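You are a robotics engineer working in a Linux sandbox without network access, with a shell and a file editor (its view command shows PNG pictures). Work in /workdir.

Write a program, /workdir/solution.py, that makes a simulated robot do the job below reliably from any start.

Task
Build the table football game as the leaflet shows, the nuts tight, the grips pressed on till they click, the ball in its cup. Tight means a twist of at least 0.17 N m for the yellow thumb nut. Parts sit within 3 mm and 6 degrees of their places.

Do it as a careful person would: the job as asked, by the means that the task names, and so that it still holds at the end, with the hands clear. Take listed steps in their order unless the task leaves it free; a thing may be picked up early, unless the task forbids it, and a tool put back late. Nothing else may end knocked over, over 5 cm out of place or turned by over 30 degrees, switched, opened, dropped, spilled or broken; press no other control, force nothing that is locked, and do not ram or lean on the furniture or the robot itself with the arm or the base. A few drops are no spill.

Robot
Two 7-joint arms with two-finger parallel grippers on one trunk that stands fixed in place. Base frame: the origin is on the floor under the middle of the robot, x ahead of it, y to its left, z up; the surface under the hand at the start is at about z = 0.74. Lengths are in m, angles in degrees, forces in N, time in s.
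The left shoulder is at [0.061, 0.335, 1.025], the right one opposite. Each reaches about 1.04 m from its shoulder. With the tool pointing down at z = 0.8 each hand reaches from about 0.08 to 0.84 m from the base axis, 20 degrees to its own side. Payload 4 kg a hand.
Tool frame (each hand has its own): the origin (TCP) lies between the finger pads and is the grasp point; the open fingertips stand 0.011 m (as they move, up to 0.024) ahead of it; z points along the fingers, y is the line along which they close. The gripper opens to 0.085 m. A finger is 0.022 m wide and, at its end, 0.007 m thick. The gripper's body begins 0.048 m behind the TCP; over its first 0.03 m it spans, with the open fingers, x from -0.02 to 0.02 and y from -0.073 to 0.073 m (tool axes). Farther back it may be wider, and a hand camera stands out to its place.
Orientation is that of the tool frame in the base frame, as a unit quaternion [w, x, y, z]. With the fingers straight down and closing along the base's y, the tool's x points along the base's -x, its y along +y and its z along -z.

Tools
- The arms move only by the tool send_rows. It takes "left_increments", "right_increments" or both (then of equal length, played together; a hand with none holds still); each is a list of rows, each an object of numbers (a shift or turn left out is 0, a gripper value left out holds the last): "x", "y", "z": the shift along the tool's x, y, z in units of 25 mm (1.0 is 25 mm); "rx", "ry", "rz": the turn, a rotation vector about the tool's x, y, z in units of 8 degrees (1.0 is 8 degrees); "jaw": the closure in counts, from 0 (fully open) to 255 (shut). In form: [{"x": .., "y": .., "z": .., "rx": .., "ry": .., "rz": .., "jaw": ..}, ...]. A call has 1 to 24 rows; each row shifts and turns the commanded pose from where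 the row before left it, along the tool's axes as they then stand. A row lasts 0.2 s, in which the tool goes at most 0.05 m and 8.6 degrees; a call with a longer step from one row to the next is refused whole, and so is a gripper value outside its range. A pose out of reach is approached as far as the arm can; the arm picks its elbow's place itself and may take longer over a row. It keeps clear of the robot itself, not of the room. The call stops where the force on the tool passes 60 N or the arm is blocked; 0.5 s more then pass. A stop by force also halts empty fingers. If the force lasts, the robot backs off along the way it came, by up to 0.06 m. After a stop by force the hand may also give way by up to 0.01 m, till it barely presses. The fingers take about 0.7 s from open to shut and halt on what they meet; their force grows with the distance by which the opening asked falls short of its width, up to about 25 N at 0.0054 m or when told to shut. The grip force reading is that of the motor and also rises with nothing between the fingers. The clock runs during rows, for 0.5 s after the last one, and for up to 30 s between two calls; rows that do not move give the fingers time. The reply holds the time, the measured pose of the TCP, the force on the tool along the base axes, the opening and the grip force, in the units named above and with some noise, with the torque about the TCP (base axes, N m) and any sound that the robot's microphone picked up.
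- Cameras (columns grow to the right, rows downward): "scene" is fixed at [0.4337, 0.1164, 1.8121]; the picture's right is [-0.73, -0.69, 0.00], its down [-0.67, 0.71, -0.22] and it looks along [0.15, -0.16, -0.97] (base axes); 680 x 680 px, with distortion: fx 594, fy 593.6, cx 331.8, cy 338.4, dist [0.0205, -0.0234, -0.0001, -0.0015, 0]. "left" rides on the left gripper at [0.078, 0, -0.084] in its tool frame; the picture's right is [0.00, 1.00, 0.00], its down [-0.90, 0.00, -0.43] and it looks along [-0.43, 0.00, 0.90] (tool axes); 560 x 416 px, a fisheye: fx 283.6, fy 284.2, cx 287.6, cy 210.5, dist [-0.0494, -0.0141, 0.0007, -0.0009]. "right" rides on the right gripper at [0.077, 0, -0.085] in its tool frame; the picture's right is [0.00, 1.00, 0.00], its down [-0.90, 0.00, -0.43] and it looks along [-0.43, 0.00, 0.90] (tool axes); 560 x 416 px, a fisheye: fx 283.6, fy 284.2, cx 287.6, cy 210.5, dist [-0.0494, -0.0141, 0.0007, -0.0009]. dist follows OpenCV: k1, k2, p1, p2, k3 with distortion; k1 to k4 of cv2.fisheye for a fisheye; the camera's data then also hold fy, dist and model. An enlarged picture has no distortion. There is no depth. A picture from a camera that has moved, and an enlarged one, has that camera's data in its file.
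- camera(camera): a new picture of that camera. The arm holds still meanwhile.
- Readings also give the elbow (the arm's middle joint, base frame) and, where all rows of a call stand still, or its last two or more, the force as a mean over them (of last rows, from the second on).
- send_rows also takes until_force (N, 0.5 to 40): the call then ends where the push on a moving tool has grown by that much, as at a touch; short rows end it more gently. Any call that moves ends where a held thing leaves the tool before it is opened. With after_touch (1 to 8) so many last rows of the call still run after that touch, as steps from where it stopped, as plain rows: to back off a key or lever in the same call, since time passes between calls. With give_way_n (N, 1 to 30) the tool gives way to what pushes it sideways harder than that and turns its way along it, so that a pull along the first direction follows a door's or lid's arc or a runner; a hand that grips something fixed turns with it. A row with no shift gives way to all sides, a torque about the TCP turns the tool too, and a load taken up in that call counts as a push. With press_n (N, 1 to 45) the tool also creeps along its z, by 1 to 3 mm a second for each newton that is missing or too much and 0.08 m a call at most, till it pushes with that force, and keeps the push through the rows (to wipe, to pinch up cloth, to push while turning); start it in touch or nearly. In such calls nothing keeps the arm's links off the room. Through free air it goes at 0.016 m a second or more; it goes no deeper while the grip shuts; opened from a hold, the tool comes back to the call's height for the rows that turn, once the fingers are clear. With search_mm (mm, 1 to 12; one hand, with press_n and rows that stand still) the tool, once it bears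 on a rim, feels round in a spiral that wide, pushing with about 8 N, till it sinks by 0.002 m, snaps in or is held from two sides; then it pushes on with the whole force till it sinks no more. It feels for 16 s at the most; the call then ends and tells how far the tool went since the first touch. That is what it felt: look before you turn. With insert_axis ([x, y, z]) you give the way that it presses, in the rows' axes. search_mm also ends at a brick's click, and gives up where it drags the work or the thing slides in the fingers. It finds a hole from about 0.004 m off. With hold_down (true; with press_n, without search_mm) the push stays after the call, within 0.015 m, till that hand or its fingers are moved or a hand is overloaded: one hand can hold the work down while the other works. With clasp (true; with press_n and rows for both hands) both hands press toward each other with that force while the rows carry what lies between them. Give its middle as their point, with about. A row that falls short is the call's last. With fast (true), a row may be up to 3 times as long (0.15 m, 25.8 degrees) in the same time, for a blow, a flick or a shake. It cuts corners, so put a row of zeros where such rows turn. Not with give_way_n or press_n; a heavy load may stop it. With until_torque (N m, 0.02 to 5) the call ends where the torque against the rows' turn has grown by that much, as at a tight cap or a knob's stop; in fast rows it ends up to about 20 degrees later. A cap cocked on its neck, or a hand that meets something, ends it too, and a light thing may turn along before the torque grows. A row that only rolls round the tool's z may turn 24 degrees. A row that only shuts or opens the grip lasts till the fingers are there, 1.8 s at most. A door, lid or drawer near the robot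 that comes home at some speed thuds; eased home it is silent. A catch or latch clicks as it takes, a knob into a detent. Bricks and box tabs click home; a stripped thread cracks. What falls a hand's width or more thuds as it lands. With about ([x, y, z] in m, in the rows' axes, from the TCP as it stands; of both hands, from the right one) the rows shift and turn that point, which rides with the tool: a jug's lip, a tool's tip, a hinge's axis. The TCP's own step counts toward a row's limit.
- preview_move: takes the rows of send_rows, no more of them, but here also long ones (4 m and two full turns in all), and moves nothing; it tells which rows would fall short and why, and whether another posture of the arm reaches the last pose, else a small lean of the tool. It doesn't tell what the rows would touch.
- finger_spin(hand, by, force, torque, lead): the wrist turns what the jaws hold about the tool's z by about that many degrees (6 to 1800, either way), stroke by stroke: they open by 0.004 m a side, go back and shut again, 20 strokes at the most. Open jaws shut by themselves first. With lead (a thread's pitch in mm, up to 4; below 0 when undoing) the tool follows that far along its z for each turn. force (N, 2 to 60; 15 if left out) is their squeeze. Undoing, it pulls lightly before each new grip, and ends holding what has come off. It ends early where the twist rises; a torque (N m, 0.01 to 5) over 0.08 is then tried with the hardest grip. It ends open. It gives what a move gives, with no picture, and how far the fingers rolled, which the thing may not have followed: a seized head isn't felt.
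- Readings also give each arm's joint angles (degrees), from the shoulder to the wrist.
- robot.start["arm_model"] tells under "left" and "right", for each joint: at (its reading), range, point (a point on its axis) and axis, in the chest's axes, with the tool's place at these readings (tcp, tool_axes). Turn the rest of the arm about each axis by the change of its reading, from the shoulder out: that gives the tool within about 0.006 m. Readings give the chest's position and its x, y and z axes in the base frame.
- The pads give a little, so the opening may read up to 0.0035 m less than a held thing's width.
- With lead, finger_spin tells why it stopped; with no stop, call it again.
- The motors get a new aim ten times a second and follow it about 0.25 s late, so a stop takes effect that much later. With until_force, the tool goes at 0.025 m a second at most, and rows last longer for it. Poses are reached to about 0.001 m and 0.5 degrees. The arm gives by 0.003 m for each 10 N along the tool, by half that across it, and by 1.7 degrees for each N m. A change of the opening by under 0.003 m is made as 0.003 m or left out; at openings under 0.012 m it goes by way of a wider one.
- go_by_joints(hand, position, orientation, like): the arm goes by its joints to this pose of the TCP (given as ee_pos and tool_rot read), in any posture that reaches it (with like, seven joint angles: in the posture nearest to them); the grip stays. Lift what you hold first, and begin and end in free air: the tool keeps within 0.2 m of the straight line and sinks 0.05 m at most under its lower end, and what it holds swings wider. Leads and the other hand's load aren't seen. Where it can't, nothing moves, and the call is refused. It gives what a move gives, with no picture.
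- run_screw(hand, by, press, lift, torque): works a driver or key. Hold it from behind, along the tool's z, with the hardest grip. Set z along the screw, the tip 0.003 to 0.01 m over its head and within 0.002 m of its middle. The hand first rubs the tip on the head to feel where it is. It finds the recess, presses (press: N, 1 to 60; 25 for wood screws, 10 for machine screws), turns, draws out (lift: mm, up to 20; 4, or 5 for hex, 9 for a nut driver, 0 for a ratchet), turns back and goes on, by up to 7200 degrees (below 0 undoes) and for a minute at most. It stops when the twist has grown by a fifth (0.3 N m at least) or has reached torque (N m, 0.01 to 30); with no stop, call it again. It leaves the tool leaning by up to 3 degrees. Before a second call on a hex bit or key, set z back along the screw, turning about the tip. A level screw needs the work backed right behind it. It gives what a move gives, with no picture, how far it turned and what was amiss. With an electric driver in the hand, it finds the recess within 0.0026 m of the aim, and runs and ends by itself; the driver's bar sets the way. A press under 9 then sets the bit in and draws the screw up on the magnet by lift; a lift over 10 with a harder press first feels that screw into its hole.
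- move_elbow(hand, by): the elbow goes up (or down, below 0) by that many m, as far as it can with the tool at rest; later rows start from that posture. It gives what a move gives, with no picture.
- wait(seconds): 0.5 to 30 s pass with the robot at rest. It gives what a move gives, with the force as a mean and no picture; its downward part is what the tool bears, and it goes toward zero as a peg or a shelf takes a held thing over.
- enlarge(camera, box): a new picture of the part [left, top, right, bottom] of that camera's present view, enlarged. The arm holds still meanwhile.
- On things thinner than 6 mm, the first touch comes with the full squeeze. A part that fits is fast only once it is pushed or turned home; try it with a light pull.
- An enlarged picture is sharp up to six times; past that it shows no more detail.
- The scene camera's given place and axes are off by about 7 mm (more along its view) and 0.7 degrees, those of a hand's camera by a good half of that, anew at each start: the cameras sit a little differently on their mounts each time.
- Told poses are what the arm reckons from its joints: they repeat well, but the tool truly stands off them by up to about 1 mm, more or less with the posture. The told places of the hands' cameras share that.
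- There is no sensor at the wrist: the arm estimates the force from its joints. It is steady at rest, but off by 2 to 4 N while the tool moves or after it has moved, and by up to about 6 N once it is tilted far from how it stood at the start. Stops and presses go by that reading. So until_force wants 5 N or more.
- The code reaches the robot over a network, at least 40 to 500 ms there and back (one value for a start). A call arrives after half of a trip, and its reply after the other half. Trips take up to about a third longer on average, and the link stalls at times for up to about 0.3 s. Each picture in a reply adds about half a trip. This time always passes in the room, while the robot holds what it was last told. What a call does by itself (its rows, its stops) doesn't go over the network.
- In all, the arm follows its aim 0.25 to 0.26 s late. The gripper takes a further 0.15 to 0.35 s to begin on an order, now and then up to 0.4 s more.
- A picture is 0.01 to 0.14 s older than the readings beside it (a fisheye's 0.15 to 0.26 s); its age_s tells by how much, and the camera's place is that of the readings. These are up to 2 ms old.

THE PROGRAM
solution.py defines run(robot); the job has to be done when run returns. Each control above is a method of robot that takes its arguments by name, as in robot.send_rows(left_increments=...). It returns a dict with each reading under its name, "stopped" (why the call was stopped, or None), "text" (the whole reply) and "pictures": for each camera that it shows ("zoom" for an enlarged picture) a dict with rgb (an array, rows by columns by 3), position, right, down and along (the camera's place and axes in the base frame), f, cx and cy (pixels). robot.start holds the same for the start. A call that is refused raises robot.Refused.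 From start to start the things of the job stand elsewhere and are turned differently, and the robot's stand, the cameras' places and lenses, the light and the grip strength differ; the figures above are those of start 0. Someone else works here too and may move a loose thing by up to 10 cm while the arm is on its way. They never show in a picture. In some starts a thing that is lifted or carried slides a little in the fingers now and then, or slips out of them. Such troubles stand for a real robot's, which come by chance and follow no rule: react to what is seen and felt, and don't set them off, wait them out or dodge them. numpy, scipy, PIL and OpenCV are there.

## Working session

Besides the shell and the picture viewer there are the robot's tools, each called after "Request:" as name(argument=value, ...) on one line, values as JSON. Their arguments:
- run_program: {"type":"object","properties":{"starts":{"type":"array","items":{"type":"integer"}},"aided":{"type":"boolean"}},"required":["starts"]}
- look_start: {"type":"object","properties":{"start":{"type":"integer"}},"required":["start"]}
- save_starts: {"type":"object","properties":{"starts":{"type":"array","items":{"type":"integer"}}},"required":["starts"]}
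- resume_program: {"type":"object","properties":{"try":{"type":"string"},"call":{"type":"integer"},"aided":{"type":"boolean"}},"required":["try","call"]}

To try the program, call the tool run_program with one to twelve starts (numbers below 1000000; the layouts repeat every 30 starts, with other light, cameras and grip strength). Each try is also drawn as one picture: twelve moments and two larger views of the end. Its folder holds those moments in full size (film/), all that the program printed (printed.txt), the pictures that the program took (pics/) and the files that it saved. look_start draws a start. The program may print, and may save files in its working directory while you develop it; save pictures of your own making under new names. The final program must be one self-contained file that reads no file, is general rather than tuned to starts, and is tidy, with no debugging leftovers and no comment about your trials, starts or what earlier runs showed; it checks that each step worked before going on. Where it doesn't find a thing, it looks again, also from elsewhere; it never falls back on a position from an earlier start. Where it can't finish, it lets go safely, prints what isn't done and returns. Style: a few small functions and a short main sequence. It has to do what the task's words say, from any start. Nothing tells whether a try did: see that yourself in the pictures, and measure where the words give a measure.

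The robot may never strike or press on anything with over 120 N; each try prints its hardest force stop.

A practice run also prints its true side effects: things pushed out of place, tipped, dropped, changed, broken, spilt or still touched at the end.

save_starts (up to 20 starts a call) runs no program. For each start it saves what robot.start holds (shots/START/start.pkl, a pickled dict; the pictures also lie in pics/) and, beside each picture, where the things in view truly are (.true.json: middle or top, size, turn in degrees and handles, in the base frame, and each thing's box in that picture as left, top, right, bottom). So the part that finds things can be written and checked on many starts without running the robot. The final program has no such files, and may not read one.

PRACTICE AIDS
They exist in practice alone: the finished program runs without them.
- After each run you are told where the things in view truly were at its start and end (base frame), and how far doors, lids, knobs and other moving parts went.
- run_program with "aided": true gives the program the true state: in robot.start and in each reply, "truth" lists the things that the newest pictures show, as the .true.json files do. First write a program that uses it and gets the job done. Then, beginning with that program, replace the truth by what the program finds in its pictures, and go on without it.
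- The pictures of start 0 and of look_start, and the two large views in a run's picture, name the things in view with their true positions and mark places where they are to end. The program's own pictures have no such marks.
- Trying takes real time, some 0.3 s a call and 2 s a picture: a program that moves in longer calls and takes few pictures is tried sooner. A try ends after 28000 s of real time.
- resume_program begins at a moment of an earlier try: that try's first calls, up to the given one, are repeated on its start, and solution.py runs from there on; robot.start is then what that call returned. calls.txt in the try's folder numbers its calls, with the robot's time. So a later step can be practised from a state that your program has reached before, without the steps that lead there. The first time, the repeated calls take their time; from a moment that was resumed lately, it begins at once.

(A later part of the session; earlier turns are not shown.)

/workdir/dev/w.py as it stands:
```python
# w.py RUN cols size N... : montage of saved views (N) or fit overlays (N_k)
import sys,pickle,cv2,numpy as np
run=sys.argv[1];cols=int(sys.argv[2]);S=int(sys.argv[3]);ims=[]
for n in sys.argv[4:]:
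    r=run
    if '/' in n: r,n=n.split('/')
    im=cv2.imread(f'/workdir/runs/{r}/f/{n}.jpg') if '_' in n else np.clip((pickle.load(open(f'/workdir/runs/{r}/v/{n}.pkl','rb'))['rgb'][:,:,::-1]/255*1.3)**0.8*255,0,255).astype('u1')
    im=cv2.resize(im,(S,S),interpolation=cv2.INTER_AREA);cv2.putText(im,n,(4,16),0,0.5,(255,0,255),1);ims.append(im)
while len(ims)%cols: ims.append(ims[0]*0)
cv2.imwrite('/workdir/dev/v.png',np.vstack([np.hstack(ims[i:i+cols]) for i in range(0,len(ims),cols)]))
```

```bash
cd /workdir/runs; for r in 030_start{128,131}; do echo "== $r"; awk '/STATE 16/{f=1} f' $r/log.txt | grep -v review | cut -c1-210 | head -42; done
```

```text
== 030_start128
#829 t2257 STATE 16
#829 t2257 route blue score bar right 1.445 14 [815.0 -307.6 783.7 y-19.1 s15.0] [508.4 -199.3 847.7 y0.5 s15.0] True
#832 t2262 inspect blue score bar 0.7862 0 [818.9 -309.7 740.0 y-19.1] (0.0006991,0.001342)
#837 t2272 grasp blue score bar 0.0141 14
#839 t2274 hold blue score bar 0.8912 0.931 0.9193 [ 0.21 -0.09  0.  ] [ 0.08 -0.03  1.02] -0.5115  [ 0.91 -0.12 -0.  ]
#844 t2283 cabinet 0.7042 [511.7 -53.6 740.0 y-89.5] [ 0.3   0.11 -0.  ] -0.00391
#845 t2283 hold blue score bar 0.01789 0.1107 0.102 [-3.96  0.05 -0.  ] [-3.66  0.04 -0.8 ] -0.4224  [ 0.96 -0.12 -0.  ]
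#847 t2285 hold blue score bar 0.007039 0.007039 0.007039 [ 0. -0.  0.] [ 0. -0.  0.] 2.076e-16  [ 0.96 -0.12 -0.  ]
#847 t2285 TROUBLE the blue score bar has slid in the fingers
#850 t2294 set down r [816.0 -308.4 780.3 y-18.8 s15.9] off [0.4 0.  1.6] F [-0.1  1.2  3.2] T [-0.23, -0.05, 0.19] o 0.0141 28.9 J [  7  66   8  45  -1  54 -23] None
#883 t2350 locate blue score bar (0.6567,[876.9 -317.1 746.9 y-34.3 s90.0]) (0.6383,[846.4 -361.7 746.9 y145.6 s90.0]) (0.276,[861.4 -339.3 740.0 y-34.3]) tilted (0.1437,[651.3 -181.1 807.3 y-175.8 s88.4]) (0.1
#883 t2350 route blue score bar right 9.391 14 [821.4 -306.0 767.0 y-124.3 s30.0] [759.6 -363.9 762.1 y55.7 s60.0] False
#887 t2366 inspect blue score bar 0.6087 0 [878.1 -316.2 746.9 y-34.3 s90.0] (0.001446,0.001139)
#889 t2372 TROUBLE no way down to the blue score bar (stopped in row 2 (right hand): the force on the tool changed by as much as was asked)
#922 t2428 locate blue score bar (0.6458,[882.2 -313.8 746.9 y-33.5 s90.0]) (0.2574,[867.5 -335.6 740.0 y-34.2]) (0,None) tilted (0,None)
#922 t2428 route blue score bar right 9.399 14 [826.6 -303.5 767.0 y-123.5 s30.0] [760.3 -359.4 762.1 y56.5 s60.0] False
#926 t2443 inspect blue score bar 0.5495 0 [883.3 -312.8 746.9 y-33.6 s90.0] (0.001493,0.07663)
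#928 t2448 TROUBLE no way down to the blue score bar (stopped in row 2 (right hand): the force on the tool changed by as much as was asked)
#959 t2502 locate blue score bar (0.6353,[861.6 -355.1 746.9 y148.0 s90.0]) (0.6331,[890.2 -309.3 746.9 y-31.9 s90.0]) (0.1879,[875.4 -332.5 740.0 y148.0]) tilted (0,None)
#959 t2502 slide blue score bar [-96.   0.   0.] 1.814 right [871.5 -340.3 779.2 y-0.0 s25.0]
#962 t2512 pressed r [873.8 -340.2 778.3 y0.1 s24.8] off [0.3 0.  1.4] F [-0.7 -0.9  3.9] T [-0.03, 0.18, 0.03] o 0 23.2 J [ -7  70 -21  43  26  45 -10] None
#963 t2513 pressed r [874.1 -340.5 777.6 y0.1 s25.0] off [ 0.6 -0.3  2.7] F [-0.3 -1.4  4.5] T [0.05, 0.2, 0.03] o 0 23.1 J [ -7  71 -21  43  26  45 -10] None
#964 t2519 slid r [777.7 -340.7 774.0 y0.1 s24.8] off [ 0.1 -0.2 -0.5] F [-1.1  0.9 -0.4] T [-0.08, -0.15, -0.04] o 0 23 J [-10  58 -17  74  29  27 -20] None
#973 t2536 locate blue score bar (0.6171,[865.4 -353.3 746.9 y148.0 s90.0]) (0.1773,[879.1 -330.2 740.0 y148.2]) (0.02402,[609.9 -202.6 808.9 y91.1 s90.0]) tilted (0.0305,[608.6 -201.1 806.3 y91.5 s89.9]) (0.01
#973 t2536 slid to [861.6 -355.1 746.9 y148.0 s90.0] [865.4 -353.3 746.9 y148.0 s90.0]
#973 t2536 slide blue score bar [-96.   0.   0.] 1.823 right [875.3 -338.4 779.2 y-0.0 s25.0]
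#976 t2550 pressed r [876.4 -338.6 777.2 y-0.1 s24.7] off [0. 0. 0.] F [-0.8  0.4  0.4] T [-0.14, 0.17, -0.1] o 0 20.9 J [ -5  70 -13  41  16  45  -6] stopped in row 2 (right hand): the force on the tool change
#977 t2551 pressed r [875.9 -338.8 776.8 y-0.1 s24.8] off [-0.5 -0.2  1.6] F [-0.3 -0.6  2.7] T [-0.09, 0.22, -0.04] o 0 21.3 J [ -5  70 -13  42  16  44  -6] None
#978 t2556 slid r [780.2 -338.5 776.2 y-0.1 s24.8] off [-0.1  0.   0.5] F [-0.7 -0.6  0.1] T [-0.05, 0.01, -0.1] o 0 21.3 J [ -6  57 -10  73  17  26 -12] None
#989 t2578 locate blue score bar (0.6016,[867.3 -351.1 746.9 y148.1 s90.0]) (0.1805,[881.0 -328.0 740.0 y148.2]) (0.007342,[597.5 -198.4 816.0 y-70.8]) tilted (0.007869,[618.7 -190.3 812.7 y-170.1 s2.8]) (0.004
#989 t2578 slid to [865.4 -353.3 746.9 y148.0 s90.0] [867.3 -351.1 746.9 y148.1 s90.0]
#989 t2578 slide blue score bar [-96.   0.   0.] 1.828 right [877.2 -336.2 779.2 y-0.0 s25.0]
#992 t2590 pressed r [879.2 -336.6 778.4 y-0.1 s25.1] off [ 0.2 -0.2  1.4] F [-2.4 -1.   2.7] T [-0.02, -0.16, -0.08] o 0 22.5 J [ -6  71 -18  41  22  45  -9] None
#993 t2592 pressed r [879.1 -336.8 778.2 y-0.1 s25.2] off [ 0.1 -0.4  3.2] F [-2.7 -1.3  3.2] T [0.01, -0.14, -0.07] o 0 23 J [ -6  71 -18  41  22  45  -9] None
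#994 t2597 slid r [783.3 -335.8 774.1 y-0.1 s25.1] off [ 0.1  0.3 -0.4] F [ 0.2 -1.   0.8] T [0.19, 0.29, -0.06] o 0 22.9 J [ -7  58 -13  73  23  27 -16] None
#1005 t2618 locate blue score bar (0.5981,[869.1 -349.4 746.9 y148.3 s90.0]) (0.2282,[874.0 -288.9 746.9 y-31.5 s90.0]) (0.1749,[882.7 -326.3 740.0 y148.3]) tilted (0.04195,[608.3 -192.7 805.8 y87.5 s89.0]) (0.
#1005 t2618 slid to [867.3 -351.1 746.9 y148.1 s90.0] [869.1 -349.4 746.9 y148.3 s90.0]
#1005 t2618 slide blue score bar [-96.   0.   0.] 1.833 right [878.9 -334.4 779.2 y-0.0 s25.0]
#1008 t2631 pressed r [881.2 -335.0 777.9 y-0.1 s25.1] off [ 0.3 -0.3  1.2] F [-0.9 -1.8  3. ] T [0.05, 0.08, -0.06] o 0 23.2 J [ -6  71 -18  40  23  46  -9] None
#1009 t2632 pressed r [881.6 -335.4 777.5 y-0.1 s25.2] off [ 0.7 -0.7  2.8] F [-1.9 -1.4  4. ] T [0.11, 0.03, -0.02] o 0 22.6 J [ -6  72 -18  40  23  46  -9] None
#1010 t2637 slid r [785.5 -334.9 774.3 y-0.0 s25.0] off [ 0.3 -0.1 -0.2] F [ 0.4 -0.2  0. ] T [0.03, 0.23, -0.26] o 0 23.2 J [ -7  58 -14  72  24  27 -17] None
#1021 t2659 locate blue score bar (0.6127,[871.3 -346.7 746.9 y148.3 s90.0]) (0.1726,[885.2 -323.8 740.0 y148.3]) (0.03659,[610.2 -192.1 808.9 y91.3 s90.0]) tilted (0.04761,[608.3 -187.8 803.8 y92.9 s86.7]) (0.
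== 030_start131
#774 t2164 STATE 16
#774 t2164 route blue score bar right 0.4387 14 [514.0 -452.0 784.3 y81.5] [511.6 -201.4 848.2 y-0.7] True
#777 t2170 inspect blue score bar 0.7264 0 [514.4 -452.2 740.0 y81.4] (0.0004225,0.1016)
#781 t2178 grasp blue score bar 0.014 14
#783 t2180 hold blue score bar 0.7555 0.9508 0.9505 [ 0.83 -0.07 -0.  ] [ 0.82 -0.06  0.14] -0.2083  [-0.19 -0.5  -0.  ]
#784 t2182 STOPPED stopped in row 10 (right hand): the held thing left the tool; the commanded pose is now the measured one
#784 t2182 SOUND heard: thud
#784 t2182 TROUBLE the blue score bar slipped out of the fingers
#815 t2236 locate blue score bar (0.7122,[492.3 -310.5 746.9 y91.7 s90.0]) (0.1429,[516.3 -305.0 740.0 y-89.3]) (0.1241,[458.3 -201.7 758.9 y94.0 s90.0]) tilted (0.2654,[458.0 -201.6 756.5 y98.1 s88.4]) (0.1102
#815 t2236 route blue score bar right 9.902 14 [516.0 -361.8 767.0 y1.7 s30.0] [556.6 -328.6 762.1 y91.7 s60.0] False
#818 t2249 inspect blue score bar 0.5347 0 [492.2 -310.4 746.9 y91.9 s90.0] (0.000138,0.285)
#820 t2255 TROUBLE no way down to the blue score bar (stopped in row 3 (right hand): the force on the tool changed by as much as was asked)
#854 t2313 locate blue score bar (0.7034,[492.3 -306.1 746.9 y91.4 s90.0]) (0.1835,[511.6 -147.8 758.9 y-2.4 s90.0]) (0.1425,[458.6 -202.5 758.9 y95.1 s90.0]) tilted (0.2623,[510.6 -145.7 751.3 y2.3 s88.2]) (0.
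#854 t2313 route blue score bar right 9.901 14 [515.7 -357.6 767.0 y1.4 s30.0] [556.5 -324.8 762.1 y91.4 s60.0] False
#859 t2329 inspect blue score bar 0.534 0 [492.2 -305.7 746.9 y91.6 s90.0] (0.000485,0.1593)
#861 t2335 TROUBLE no way down to the blue score bar (stopped in row 3 (right hand): the force on the tool changed by as much as was asked)
#893 t2390 locate blue score bar (0.7385,[493.1 -302.4 746.9 y92.2 s90.0]) (0.1418,[513.1 -146.5 758.9 y-0.3 s90.0]) (0.1156,[456.7 -199.3 758.9 y88.6 s90.0]) tilted (0.2546,[512.0 -147.0 763.4 y-0.1 s88.8]) (0
#893 t2390 route blue score bar right 9.505 14 [517.3 -353.6 767.0 y2.2 s30.0] [556.7 -322.1 762.1 y92.2 s60.0] False
#896 t2403 inspect blue score bar 0.4989 0 [493.0 -301.9 746.9 y92.4 s90.0] (0.0005812,0.2005)
#898 t2409 TROUBLE no way down to the blue score bar (stopped in row 3 (right hand): the force on the tool changed by as much as was asked)
#930 t2463 locate blue score bar (0.6886,[492.8 -296.9 746.9 y92.7 s90.0]) (0.1511,[517.0 -300.5 740.0 y92.7]) (0.1052,[459.0 -202.9 758.9 y96.1 s90.0]) tilted (0.7095,[492.9 -297.1 746.3 y92.1 s86.5]) (0.1861,
#930 t2463 route blue score bar right 9.504 14 [517.3 -347.9 767.0 y2.7 s30.0] [556.9 -321.6 762.1 y92.7 s60.0] False
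#933 t2477 inspect blue score bar 0.4858 0 [492.9 -296.4 746.9 y92.8 s90.0] (0.0005816,0.1323)
#935 t2483 TROUBLE no way down to the blue score bar (stopped in row 3 (right hand): the force on the tool changed by as much as was asked)
```

```bash
cd /workdir/dev; python3 w.py 030_start128 4 450 839_0 845_0 847 887_0 030_start131/818_0 030_start131/815 030_start131/812 030_start131/809 2>&1 | tail -1; ls ../runs/030_start131/v | sed 's/.pkl//' | sort -n | awk '$1>800 && $1<822' | tr '\n' ' '
```

```text
FileNotFoundError: [Errno 2] No such file or directory: '/workdir/runs/030_start131/v/812.pkl'
802 804 806 809 813 815 818 
```

```bash
cd /workdir/dev; python3 w.py 030_start128 4 450 839_0 845_0 847 887_0 030_start131/818_0 030_start131/815 030_start131/813 030_start131/809 2>&1 | tail -1
```

```text
(no output)
```

View /workdir/dev/v.png

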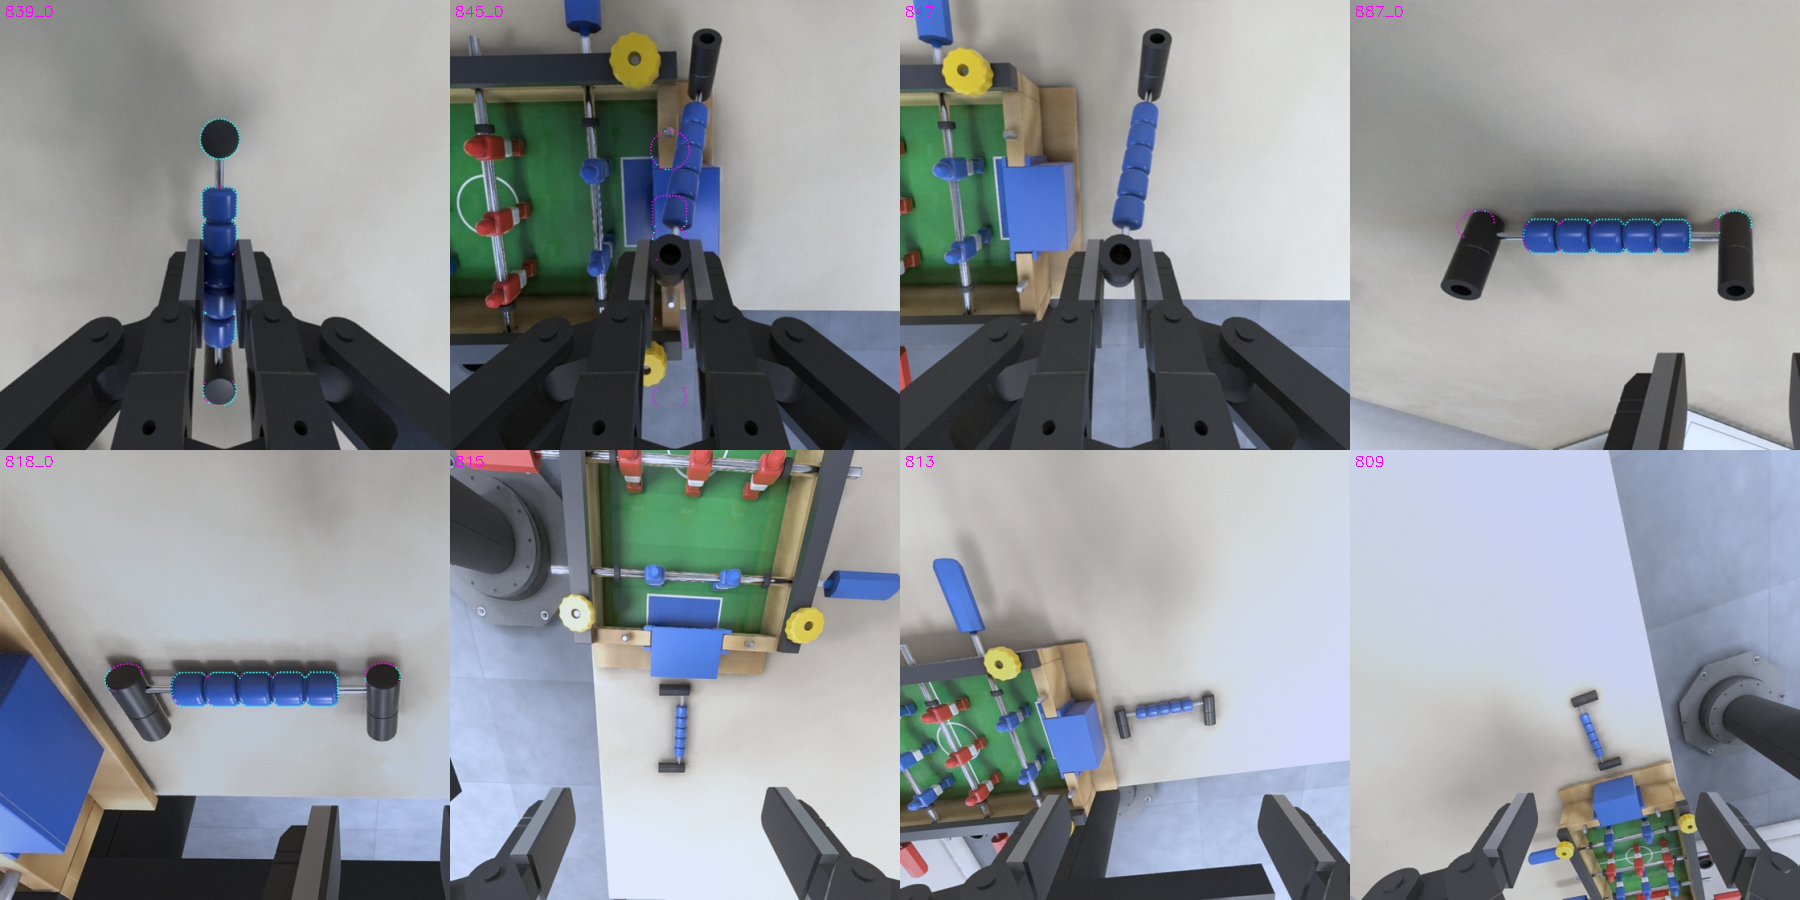

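```bash
cd /workdir/runs; cat 02[0-9]_*/log.txt 03*/log.txt | grep TROUBLE | sed -E 's/^#[0-9]+ t[0-9]+ TROUBLE //; s/\(.*//; s/(red|blue) //' | sort | uniq -c | sort -rn | head -30; echo; grep -h "locate" 029*/log.txt 030*/log.txt | grep -E "^#[0-9]{3}" | grep -v cabinet | sed -E 's/^#[0-9]+ t[0-9]+ locate //; s/\) .*//' | cut -c1-70
```

```text
     31 the goal has slid in the fingers
     18 the grip doesn't click
     14 no way is found to move the top rail
     13 the small ball isn't found
     10 the grip lies the other way round
     10 the goal slipped out of the fingers
      9 it isn't found
      8 the thumb nut slipped out of the fingers
      8 the fingers missed the goal
      7 the right hand fell short
      6 the attack rod sits askew
      6 no way down to the score bar 
      5 the right hand doesn't get there 
      5 the goal isn't where it was
      5 the fingers missed the thumb nut
      5 no way is found to move the goal
      4 the top rail slipped out of the fingers
      4 the thumb nut misses its stud
      4 the small ball can't be moved
      4 no way is found to move the thumb nut
      3 the small ball isn't seen to sit right
      3 the left hand doesn't get there 
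      3 the fingers missed the top rail
      2 the thumb nut isn't where it was
      2 the thumb nut has slid in the fingers
      2 the thumb nut doesn't run down its stud
      2 the goal doesn't go in
      2 the defence rod isn't seen to sit right
      2 no way to the top rail 
      2 no way is found to move the score bar

thumb nut (0,None
thumb nut (0.5906,[525.5 -540.4 751.9 y16.4 s90.0]
thumb nut (0.6942,[525.6 -540.9 751.9 y21.0 s90.0]
red grip (0.7694,[663.6 -457.9 749.2 y-159.0]
red grip (0.7545,[658.2 -457.7 749.2 y-158.8]
thumb nut (0.6938,[721.3 -398.0 740.0 y45.2]
red goal (0.6221,[481.4 -110.0 773.0 y104.3 s90.0]
red goal (0.6735,[500.1 -108.2 773.0 y110.2 s90.0]
red goal (0.6356,[566.5 -342.6 740.0 y64.8]
top rail (0.5105,[449.8 151.2 740.0 y90.5]
top rail (0.5523,[500.5 107.0 740.0 y80.9]
thumb nut (0.6646,[522.2 -113.8 740.0 y58.8]
red goal (0.776,[909.2 -242.8 761.0 y35.8 s90.0]
top rail (0.3909,[558.7 197.3 740.0 y90.6]
top rail (0.3825,[559.0 197.4 740.0 y90.6]
top rail (0.3593,[559.0 197.7 740.0 y90.6]
top rail (0.4901,[503.7 350.5 740.0 y88.7]
top rail (0.4523,[502.0 352.8 740.0 y89.0]
thumb nut (0.7161,[515.5 -354.9 740.0 y30.0]
thumb nut (0.6868,[608.7 -264.7 740.0 y13.0]
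blue goal (0.8134,[707.7 -532.1 740.0 y-90.6]
thumb nut (0.7376,[457.2 -234.4 740.0 y16.0]
blue goal (0.6448,[556.8 -135.0 773.0 y144.4 s90.0]
thumb nut (0.7705,[719.8 -264.9 740.0 y14.3]
blue goal (0.7887,[587.1 -461.4 740.0 y23.4]
thumb nut (0.6603,[464.7 -469.5 754.0 y14.4]
blue score bar (0.6567,[876.9 -317.1 746.9 y-34.3 s90.0]
blue score bar (0.6458,[882.2 -313.8 746.9 y-33.5 s90.0]
blue score bar (0.6353,[861.6 -355.1 746.9 y148.0 s90.0]
blue score bar (0.6171,[865.4 -353.3 746.9 y148.0 s90.0]
blue score bar (0.6016,[867.3 -351.1 746.9 y148.1 s90.0]
blue score bar (0.5981,[869.1 -349.4 746.9 y148.3 s90.0]
blue score bar (0.6127,[871.3 -346.7 746.9 y148.3 s90.0]
blue score bar (0.6103,[873.6 -344.4 746.9 y148.0 s90.0]
blue score bar (0.6005,[875.6 -342.4 746.9 y148.3 s90.0]
blue score bar (0.5927,[878.1 -339.4 746.9 y148.2 s90.0]
blue score bar (0.6029,[880.3 -336.9 746.9 y148.5 s90.0]
blue score bar (0.6549,[879.8 -336.7 746.9 y148.6 s90.0]
blue score bar (0.6046,[881.7 -334.9 746.9 y148.7 s90.0]
blue score bar (0.6085,[883.9 -332.9 746.9 y149.0 s90.0]
blue score bar (0.6133,[885.7 -331.0 746.9 y148.9 s90.0]
blue score bar (0.5985,[887.9 -328.4 746.9 y149.0 s90.0]
blue score bar (0.5987,[889.6 -326.5 746.9 y148.9 s90.0]
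blue score bar (0.5953,[892.9 -324.2 746.9 y149.2 s90.0]
blue score bar (0.6083,[895.4 -321.6 746.9 y149.2 s90.0]
blue score bar (0.5968,[897.8 -319.4 746.9 y149.3 s90.0]
red goal (0.493,[513.6 67.3 752.0 y62.1]
blue score bar (0.7122,[492.3 -310.5 746.9 y91.7 s90.0]
blue score bar (0.7034,[492.3 -306.1 746.9 y91.4 s90.0]
blue score bar (0.7385,[493.1 -302.4 746.9 y92.2 s90.0]
blue score bar (0.6886,[492.8 -296.9 746.9 y92.7 s90.0]
blue goal (0.7912,[545.5 -444.7 740.0 y-70.5]
```

```bash
cd /workdir/dev; wc -l *.py; cat build.sh final.sh; cat a_base.py
```

```text
   225 a_base.py
   184 b_vision.py
   225 c_models.py
    24 d1.py
     8 d10.py
     9 d11.py
    59 d2.py
    35 d3.py
    23 d4.py
    25 d5.py
    13 d6.py
     5 d7.py
    26 d8.py
    15 d9.py
   109 d_find.py
    93 dbg.py
    72 dims.py
    13 e1.py
    48 e2.py
    29 e3.py
    13 e4.py
   529 e_shop.py
     4 ed.py
   360 f_steps.py
    10 g1.py
    17 g2.py
    17 g3.py
    17 g4.py
    14 g5.py
    24 lib.py
    52 lib0.py
    15 mont.py
    33 rect.py
    15 sh.py
    54 sim.py
    26 sim2.py
    38 sim3.py
    21 st.py
    18 t0.py
    18 t1.py
     9 t2.py
    11 v.py
    10 w.py
    11 x1.py
     6 x2.py
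     8 x3.py
     8 x4.py
    25 x5.py
     9 x6.py
     7 x7.py
    18 z_run.py
  2657 total
#!/bin/bash
cd /workdir/dev && cat a_base.py b_vision.py c_models.py d_find.py e_shop.py f_steps.py "$@" > ../solution.py && python3 -m py_compile ../solution.py
#!/bin/bash
cd /workdir/dev && cat a_base.py b_vision.py c_models.py d_find.py e_shop.py f_steps.py z_run.py | grep -vE '^\s*(log\(|show\(|save\(|strict\(|log_)' > ../solution.py && python3 -m py_compile ../solution.py && python3 -m pyflakes ../solution.py 2>/dev/null; wc -l ../solution.py
from functools import lru_cache
from itertools import product

import cv2
import numpy as np
from scipy.spatial.transform import Rotation

TABLE = 0.74
UP = np.array([0.0, 0.0, 1.0])


class Trouble(Exception):
    """A step has not worked."""


# ---------------------------------------------------------------- poses (4 x 4 matrices)

def shift(x=0.0, y=0.0, z=0.0):
    pose = np.eye(4)
    pose[:3, 3] = x, y, z
    return pose


def turn(x=0.0, y=0.0, z=0.0):
    """The pose of a rotation vector given in degrees."""
    pose = np.eye(4)
    pose[:3, :3] = cv2.Rodrigues(np.radians(np.array([x, y, z], float)))[0]
    return pose


def inv(pose):
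    return np.linalg.inv(pose)


def apply(pose, points):
    return np.asarray(points, float) @ pose[:3, :3].T + pose[:3, 3]


def rotvec(pose):
    return Rotation.from_matrix(pose[:3, :3]).as_rotvec(degrees=True)


def wrap(angle, period=360.0):
    return (angle + period / 2) % period - period / 2


def slant(pose):
    """The rotation vector that takes the pose's z axis off the vertical."""
    axis = pose[:3, 2] * np.sign(pose[2, 2])
    across = np.cross(UP, axis)
    return across * np.degrees(np.arccos(min(1.0, axis[2]))) / max(np.linalg.norm(across), 1e-9)


def heading(pose):
    """Where the pose's x axis points once it is set upright."""
    upright = turn(*-slant(pose)) @ pose
    return np.degrees(np.arctan2(upright[1, 0], upright[0, 0]))


def steepness(tool):
    """How far the fingers are from pointing straight down."""
    return np.degrees(np.arccos(np.clip(-tool[2, 2], -1, 1)))


def downward(point, yaw=0.0, lean=0.0):
    """A tool pose with the fingers down, the camera toward yaw, the wrist leaning that way."""
    return shift(*point) @ turn(z=yaw) @ turn(y=lean) @ turn(x=180)


def gap(a, b):
    return np.linalg.norm(a[:3, 3] - b[:3, 3]), np.linalg.norm(rotvec(inv(a) @ b))


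# ---------------------------------------------------------------- arms

class Arm:
    def __init__(self, robot, side):
        self.robot, self.side = robot, side
        self.sign = 1 if side == "left" else -1
        model, start = robot.start["arm_model"][side], robot.start
        chest = shift(*start["chest position"])
        chest[:3, :3] = np.transpose(start["chest axes"])
        self.points = apply(chest, model["point"])
        self.axes = np.array(model["axis"]) @ chest[:3, :3].T
        self.zero, self.limits = np.array(model["at"]), np.array(model["range"])
        self.shoulder = self.points[1]
        self.load, self.held, self.source, self.sounds = None, None, None, ""
        self.take(start)
        self.home = self.aim = self.pose
        self.lens = start["pictures"][side]
        self.camera = inv(self.pose) @ camera_pose(self.lens)
        self.balance, self.mount, self.fitness = np.ones(3), np.eye(4), 0.5
        self.skews, self.barred = [np.zeros(3)], []

    def take(self, reply):
        self.reply = reply
        self.sounds += "".join(line for line in reply.get("text", "").splitlines() if line.startswith("heard"))
        w, x, y, z = reply[self.side + "_tool_rot"]
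        self.pose = shift(*reply[self.side + "_ee_pos"])
        self.pose[:3, :3] = Rotation.from_quat([x, y, z, w]).as_matrix()
        self.joints = np.array(reply[self.side + "_joint angles"])
        self.force = np.array(reply[self.side + "_force"])
        self.opening = reply[self.side + "_opening"]
        return reply

    def forward(self, joints):
        """The tool's pose at these joint angles, and its Jacobian."""
        chain, points, axes = np.eye(4), [], []
        for point, axis, angle in zip(self.points, self.axes, joints - self.zero):
            points.append(apply(chain, point))
            axes.append(chain[:3, :3] @ axis)
            link = turn(*axis * angle)
            link[:3, 3] = point - link[:3, :3] @ point
            chain = chain @ link
        pose = chain @ self.home
        return pose, np.vstack([np.cross(axes, pose[:3, 3] - points).T, np.transpose(axes)])

    def posture(self, pose, bend=22.0, margin=8.0):
        """Joint angles with the elbow up and a little out that reach the pose, or None."""
        wrist = apply(pose, [0, 0, -0.31]) - self.shoulder
        if not 0.3 < np.linalg.norm(wrist) < 0.735:
            return None
        bearing = np.degrees(np.arctan2(wrist[1], wrist[0]))
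        roll = self.sign * wrap(bearing - heading(pose))
        joints = np.array([-self.sign * bearing - 10, 45, -20, 65, 15, 75, roll])
        free = [0, 1, 3, 4, 5, 6]
        for _ in range(30):
            now, jacobian = self.forward(joints)
            error = np.r_[pose[:3, 3] - now[:3, 3], np.radians(rotvec(pose @ inv(now)))]
            if np.abs(error).max() < 2e-4:
                joints = wrap(joints)
                inside = (joints > self.limits[:, 0] + margin) & (joints < self.limits[:, 1] - margin)
                return joints if inside.all() and joints[3] > bend else None
            step = np.degrees(np.linalg.lstsq(jacobian[:, free], error, rcond=1e-3)[0])
            joints[free] += step * min(1, 20 / np.abs(step).max())
        return None

    def rows(self, target, step, swing=8.0):
        """Rows along a straight line, turning the way round that the wrist allows; a long load is kept level."""
        start = self.aim
        spin = wrap(heading(target) - heading(start))
        if abs(spin) > 45 and (joints := self.posture(target, 0, 0)) is not None:
            wanted = -self.sign * (joints - self.joints)[[0, 6]].sum()
            spin = wanted + wrap(spin - wanted)
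        level = bool(self.load and radius(self.load.shape) > 0.1)
        first, final = (slant(turn(z=-level * heading(pose)) @ pose) for pose in (start, target))
        way, lean = target[:3, 3] - start[:3, 3], final - first
        count = int(max(1, np.ceil(np.linalg.norm(way) / step), np.ceil((abs(spin) + np.linalg.norm(lean)) / swing)))
        rows, last = [], start
        for part in np.arange(1, count + 1) / count:
            yaw, tilt = turn(z=heading(start) + spin * part), turn(*first + lean * part)
            pose = (yaw @ tilt if level else tilt @ yaw) @ turn(x=180)
            pose[:3, 3] = start[:3, 3] + way * part
            change, last = inv(last) @ pose, pose
            values = np.r_[change[:3, 3] / 0.025, rotvec(change) / 8]
            rows.append(dict(zip(("x", "y", "z", "rx", "ry", "rz"), values.tolist())))
        return rows

    def send(self, rows, **options):
        reply = self.take(self.robot.send_rows(**{self.side + "_increments": rows}, **options))
        if self.load and (self.opening < 0.002 or "left the tool" in (reply["stopped"] or "")):
            part, self.load, self.aim = self.load, None, self.pose
            part.last = self.pose @ self.held
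            raise Trouble(f"the {part.name} slipped out of the fingers")
        return reply

    def move(self, *targets, step=0.045, **options):
        """Go through the poses in straight lines; tells whether the last was reached."""
        rows = []
        for target in targets:
            rows += self.rows(target, min(step, 0.025) if self.load else step)
            self.aim = target
        rows += [] if options else [{}] * 3
        for first in range(0, len(rows), 24):
            if self.send(rows[first:first + 24], **options)["stopped"]:
                break
        if not self.reply["stopped"] and not self.arrived():
            self.send([{}] * 8)
        arrived = self.arrived() and not self.reply["stopped"]
        self.aim = shift(*0.5 * (self.pose - self.aim)[:3, 3]) @ self.aim if arrived else self.pose
        return arrived

    def arrived(self):
        distance, angle = gap(self.pose, self.aim)
        return distance < 0.005 and angle < 2.5

    def swing(self, target):
        """Go by the joints, into the usual posture; tells whether the robot did."""
        x, y, z, w = Rotation.from_matrix(target[:3, :3]).as_quat()
        try:
            self.take(self.robot.go_by_joints(hand=self.side, position=target[:3, 3].tolist(),
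                                              orientation=[w, x, y, z], like=self.posture(target, 0, 0).tolist()))
        except self.robot.Refused:
            return False
        self.aim = self.pose if self.reply["stopped"] else target
        return not self.reply["stopped"]

    def trim(self, target):
        """Take out what is left between the tool and a pose that it has nearly reached."""
        for _ in range(2):
            distance, angle = gap(self.pose, target)
            if distance > 0.0008 or angle > 0.4:
                self.aim = self.pose
                self.move(target)

    def regain(self, reply):
        """Go back to the aim after giving way to the other hand, whose reply tells how far."""
        target = self.aim
        self.take(reply)
        self.aim = self.pose
        self.move(target)

    def push(self, way):
        """Shift the aim, however far the tool follows it."""
        target = shift(*way) @ self.aim
        self.send(self.rows(target, 0.002) + [{}])
        self.aim = self.pose if self.reply["stopped"] else target

    def jaws(self, opening):
        """Open or shut to so many mm."""
        self.send([{"jaw": int(np.clip(round((85.3 - opening) / 0.334), 0, 255))}])

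    def check(self, done, what):
        if not done:
            raise Trouble(f"{what} ({(self.reply['stopped'] or 'the hand fell short').split(';')[0]})")
```

```bash
cd /workdir/dev; cat c_models.py
```

```text
# ---------------------------------------------------------------- the parts (convex solids, in mm)

def mm(x=0.0, y=0.0, z=0.0, yaw=0.0):
    return shift(x / 1000, y / 1000, z / 1000) @ turn(z=yaw)


def box(colour, x, y, z):
    return colour, np.array([[a, b, c] for a in x for b in y for c in z]) / 1000


def plate(colour, x, y, z):
    """A box with its edges eased."""
    corners = box(colour, x, y, z)[1]
    inward = 0.0007 * np.sign(corners.mean(0) - corners)
    return colour, np.vstack([corners + inward * (1 - axis) for axis in np.eye(3)])


def lathe(colour, profile, at=(0, 0, 0), axis=2, sides=20):
    """A round solid from pairs of (place along the axis, radius)."""
    angles = (np.arange(sides) + 0.5) * 2 * np.pi / sides
    rings = [np.c_[radius * np.cos(angles), radius * np.sin(angles), np.full(sides, place)]
             for place, radius in profile]
    return colour, (np.roll(np.vstack(rings), axis - 2, axis=1) + at) / 1000


def cabinet_shape():
    """x points to the blue goal, the cup hangs on the -y side."""
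    solids = [box("wood", (-181, 181), (-92, 92), (0, 11.9)), box("green", (-140, 140), (-80, 80), (12,)),
              lathe("white", [(12.01, 25.9)], sides=32), lathe("green", [(12.02, 23.6)], sides=32),
              box("white", (-1.1, 1.1), (-80, 80), (12.03,)), lathe("dark", [(42, 13.5), (54, 13.5)], (0, -108, 0))]
    for side, colour in ((-1, "red"), (1, "blue")):
        solids += [box("white", (side * 109, side * 140), (-37.3, 37.3), (12.01,)),
                   box(colour, (side * 111.4, side * 138.4), (-35, 35), (12.02,)),
                   box("wood", (-152, 152), (side * 80, side * 92), (12, 64))]
        for half in (-1, 1):
            solids += [box("wood", (side * 140, side * 152), (half * 31.5, half * 92), (12, 64)),
                       lathe("hidden", [(64, 3), (88, 3)], (side * 130, half * 86, 0), sides=8),
                       lathe("hidden", [(64, 3), (76, 3)], (side * 146, half * 52, 0), sides=8)]
    return solids


def goal_shape(colour):
    """The mouth is at -x."""
    solids = [plate(colour, x, (-30.5, 30.5), z) for x, z in (((-21, 21), (49, 52)), ((-21, -18), (42, 52)), ((18, 21), (0, 52)))]
    for side in (-1, 1):
        solids += [plate(colour, x, (side * 27.5, side * y), (0, 52))
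                   for x, y in (((-21, 21), 30.5), ((-21, -18), 37), ((-4.7, -1.7), 37))]
    return solids


def rod_shape(colour, men):
    """The coloured tip is at +x."""
    solids = [lathe("dark", [(side * 58, 6), (side * 62, 6)], axis=0, sides=12) for side in (-1, 1)]
    solids += [lathe("hidden", [(-112, 3), (117, 3)], axis=0, sides=12), lathe(colour, [(117, 3.1), (132.5, 3.1)], axis=0, sides=12)]
    for x in men:
        solids += [lathe(colour, [(5, 3.5), (9, 4.9), (13, 4.9), (16, 2.5)], (x, 0, 0), sides=10),
                   box(colour, (x - 7.25, x + 7.25), (-5, 5), (-12, 5)), box("white", (x - 6, x + 6), (-4, 4), (-23, -12)),
                   box(colour, (x - 4, x + 4), (-3.5, 3.5), (-35, -23)), box(colour, (x - 5.5, x + 5.5), (-4, 4), (-43, -35))]
    return solids


def rack_shape():
    return [box("brown", (-88, 88), (-87, 87), (0, 8)), box("brown", (-88, -78), (-87, 87), (8, 58)),
            box("brown", (78, 88), (-87, 87), (8, 58)), lathe("dark", [(42, 13.3), (54, 13.3)], (-102, 0, 0))]


def rail_shape():
    return [box("dark", (-152, 152), (-7, 7), (0, 12))]


def nut_shape():
    return [lathe("yellow", [(0, 7.5), (4, 7.5)]), lathe("yellow", [(4, 12), (14, 12)])]


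def grip_shape(colour):
    """The bore is at -x, the closed and chamfered end at +x."""
    return [lathe(colour, [(-25, 10), (21, 10), (25, 8)], axis=0, sides=8)]


def bar_shape(colour):
    solids = [lathe(colour, [(-6.3, 5), (-4.3, 7), (4.3, 7), (6.3, 5)], (13.5 * bead, 0, 27), 0, 12) for bead in range(-2, 3)]
    for side in (-1, 1):
        solids += [lathe("hidden", [(0, 6.8), (34, 6.8)], (side * 52, 0, 0)), lathe("dark", [(34, 7), (35, 7)], (side * 52, 0, 0))]
    return solids


def ball_shape():
    return [lathe("white", [(9.5 * np.sin(a), 9.5 * np.cos(a)) for a in np.radians(np.arange(-80, 81, 16))])]


def fingertip(opening):
    """How far the fingertips stand ahead of the TCP (mm)."""
    return 24.3 - 57.15 * (1 - np.sqrt(1 - (opening / 114.3 - 0.0976) ** 2))


def hand_shape(opening):
    """The gripper in the tool frame; its first two solids are the fingers."""
    tip, face = fingertip(opening), opening / 2
    finger = [(8.5, face, tip), (8.5, face + 7, tip), (11, face, tip - 2.5), (11, face + 8, tip - 2.5),
              (11, face + 13, tip - 14), (11, face + 13, tip - 38), (11, face, tip - 38)]
    link = [(14, face + 13, tip - 28), (14, face + 32, tip - 46), (14, face + 2, tip - 46), (14, face + 2, tip - 36)]
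    knuckle = [(20, face + 32, tip - 46), (20, face + 2, tip - 42), (20, 8, -55), (20, 66 + face / 6, -55)]
    solids = [("hidden", np.array([[half * x, side * y, z] for half in (-1, 1) for x, y, z in corners]) / 1000)
              for corners in (finger, link, knuckle) for side in (-1, 1)]
    return solids + [box("hidden", (-20, 20), (-45, 45), (-78, -48))]


@lru_cache(maxsize=None)
def hand_points(opening):
    """Points spread over the gripper, its camera and the wrist, for finding how near they come to things."""
    parts = np.linspace(0, 1, 7)[:, None, None, None]
    solids = hand_shape(opening) + [box("hidden", (40, 100), (-25, 25), (-110, -70)), lathe("hidden", [(-300, 48), (-78, 48)], sides=8)]
    points = [(parts * corners[:, None] + (1 - parts) * corners).reshape(-1, 3) for _, corners in solids]
    return np.unique(np.round(np.vstack(points), 4), axis=0)


class Grasp:
    """The tool's pose in a part's frame: the fingertips reach depth past the point, the pads are width apart."""

    def __init__(self, point, width, depth, way=0, roll=0, lean=0, flip=0):
        self.width = width
        self.tool = mm(*point, way) @ turn(x=roll) @ turn(y=lean) @ turn(x=180) @ mm(z=depth - fingertip(width), yaw=flip)

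    def spare(self, lie):
        """Keep the fingertips off what the part lies on, if a slightly higher grasp does that."""
        tool = lie @ self.tool
        lift = 0.0017 - apply(tool, corners_of(hand_shape(self.width)[:2]))[:, 2].min()
        if steepness(tool) < STEEPEST and 0 < lift < 0.005:
            self.tool = inv(lie) @ shift(z=lift) @ tool


def pinches(points, width, depth, way=0, rolls=(0,), leans=range(-180, 180, 15)):
    return [Grasp(point, width, depth, way, roll, lean, flip) for point in points for roll in rolls for lean in leans for flip in (0, 180)]


class Part:
    """A thing on the table.

    lies: how it can rest on a flat top, the usual way first (turns about x and y); hangs: further
    ways it may be found; twists: turns that leave it looking alike; seats: where it may end, in the
    cabinet's frame; entry: how far it sinks into its seat (mm).
    """

    def __init__(self, name, shape, lies=((0, 0),), hangs=(), twists=(np.eye(4),), grasps=(), seats=(), entry=0, side="right"):
        self.name, self.kind, self.shape, self.side = name, name.split()[-1], shape, side
        self.lies, self.hangs = ([self.resting(turn(*lie)) for lie in some] for some in (lies, hangs))
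        self.twists, self.grasps, self.seats, self.entry = twists, grasps, seats, entry / 1000
        for grasp in grasps:
            for lie in self.lies:
                grasp.spare(lie)
        self.pose, self.last, self.seat, self.berth = None, None, None, None

    def resting(self, rotation):
        """The pose in which the part stands on the origin, turned so."""
        corners = apply(rotation, corners_of(self.shape))
        return shift(*-(corners.min(0) + corners.max(0))[:2] / 2, -corners[:, 2].min()) @ rotation

    def solids(self):
        return [] if self.pose is None else placed(self.shape, self.pose)

    def lose(self):
        if self.pose is not None:
            self.last, self.pose = self.pose, None


ROD, STEEPEST = 58.5, 62
ENDS = {"red": -1, "blue": 1}
RODS = [("red", "defence", -98.1, -26), ("blue", "attack", -32.6, -66), ("red", "attack", 32.6, 66), ("blue", "defence", 98.1, 26)]


def spins(step, axis="z"):
    return [turn(**{axis: angle}) for angle in range(0, 360, step)]


def goal_part(colour):
    grasps = pinches([(12, 0, 42)], 61, 12, leans=(0,)) + pinches([(-11.5, 0, 42), (-11.5, 0, 26)], 74, 12)
    grasps += pinches([(14, 0, 43)], 61, 8, leans=range(15, 91, 15)) + pinches([(14, 0, 9)], 61, 8, leans=range(90, 181, 15))
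    grasps += pinches([(0, -24, 42), (0, 24, 42)], 42, 12, 90)
    return Part(f"{colour} goal", goal_shape(colour), [(0, 0), (0, 90), (0, -90), (90, 0), (-90, 0), (180, 0)],
                grasps=grasps, seats=[mm(157.5 * ENDS[colour], 0, 12, 90 - 90 * ENDS[colour])], entry=52)


def rod_part(colour, role, x, y):
    men, holds = ((-48, 0, 48), (24, -24)) if role == "attack" else ((-30, 30), (0,))
    part = Part(f"{colour} {role} rod", rod_shape(colour, men), [(87, 0), (-87, 0)], [(roll, 0) for roll in (0, -30, 30, -60, 60)],
                grasps=pinches([(hold, 0, 0) for hold in holds], 6, 7, rolls=range(-90, 91, 30), leans=(-15, 0, 15)),
                seats=[mm(x, 0, ROD, 90 * ENDS[colour])], entry=11, side="left")
    part.berth = mm(0, y, 55.5, 90 - 90 * ENDS[colour])
    return part


def rail_part():
    return Part("top rail", rail_shape(), twists=spins(180), grasps=pinches([(-60, 0, 6), (60, 0, 6)], 14, 4),
                seats=[mm(0, y, 64) for y in (-86, 86)], entry=24, side="left")


def nut_part():
    return Part("thumb nut", nut_shape(), [(0, 0), (0, 90), (180, 0)], twists=spins(30), grasps=pinches([(0, 0, 9)], 24, 4.5),
                seats=[mm(x, y, 76) for x in (-130, 130) for y in (-86, 86)], entry=12)


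def grip_part(colour):
    return Part(f"{colour} grip", grip_shape(colour), [(0, 0), (0, 90), (0, -90)], twists=spins(45, "x"), grasps=pinches([(4, 0, 0)], 18.5, 6),
                seats=[mm(x, 138 * ENDS[colour], ROD, 90 * ENDS[colour]) for team, _, x, _ in RODS if team == colour])


def score_bar_part(colour):
    grasps = pinches([(0, 0, 27)], 14, 7, rolls=range(-45, 46, 15), leans=range(-45, 46, 15))
    grasps += pinches([(-52, 0, 12), (52, 0, 12)], 14, 4, 90, leans=(-60, 60))
    return Part(f"{colour} score bar", bar_shape(colour), [(0, 0), (90, 0)], twists=spins(180), grasps=grasps,
                seats=[mm(146 * ENDS[colour], 0, 64, 90)], entry=12)


def ball_part():
    part = Part("small ball", ball_shape(), twists=spins(10), grasps=[Grasp((0, 0, 0), 19, 1)], seats=[mm(0, -108, 55.5)], entry=12, side="left")
    part.berth = mm(-102, 0, 55.5)
    return part


def kit():
    """The game's parts in the order in which the leaflet mounts them."""
    return ([goal_part(colour) for colour in ENDS] + [rod_part(*row) for row in RODS] + [rail_part(), rail_part()] + [nut_part() for _ in range(4)]
            + [grip_part(colour) for colour in ENDS for _ in range(2)] + [score_bar_part(colour) for colour in ENDS] + [ball_part()])
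```

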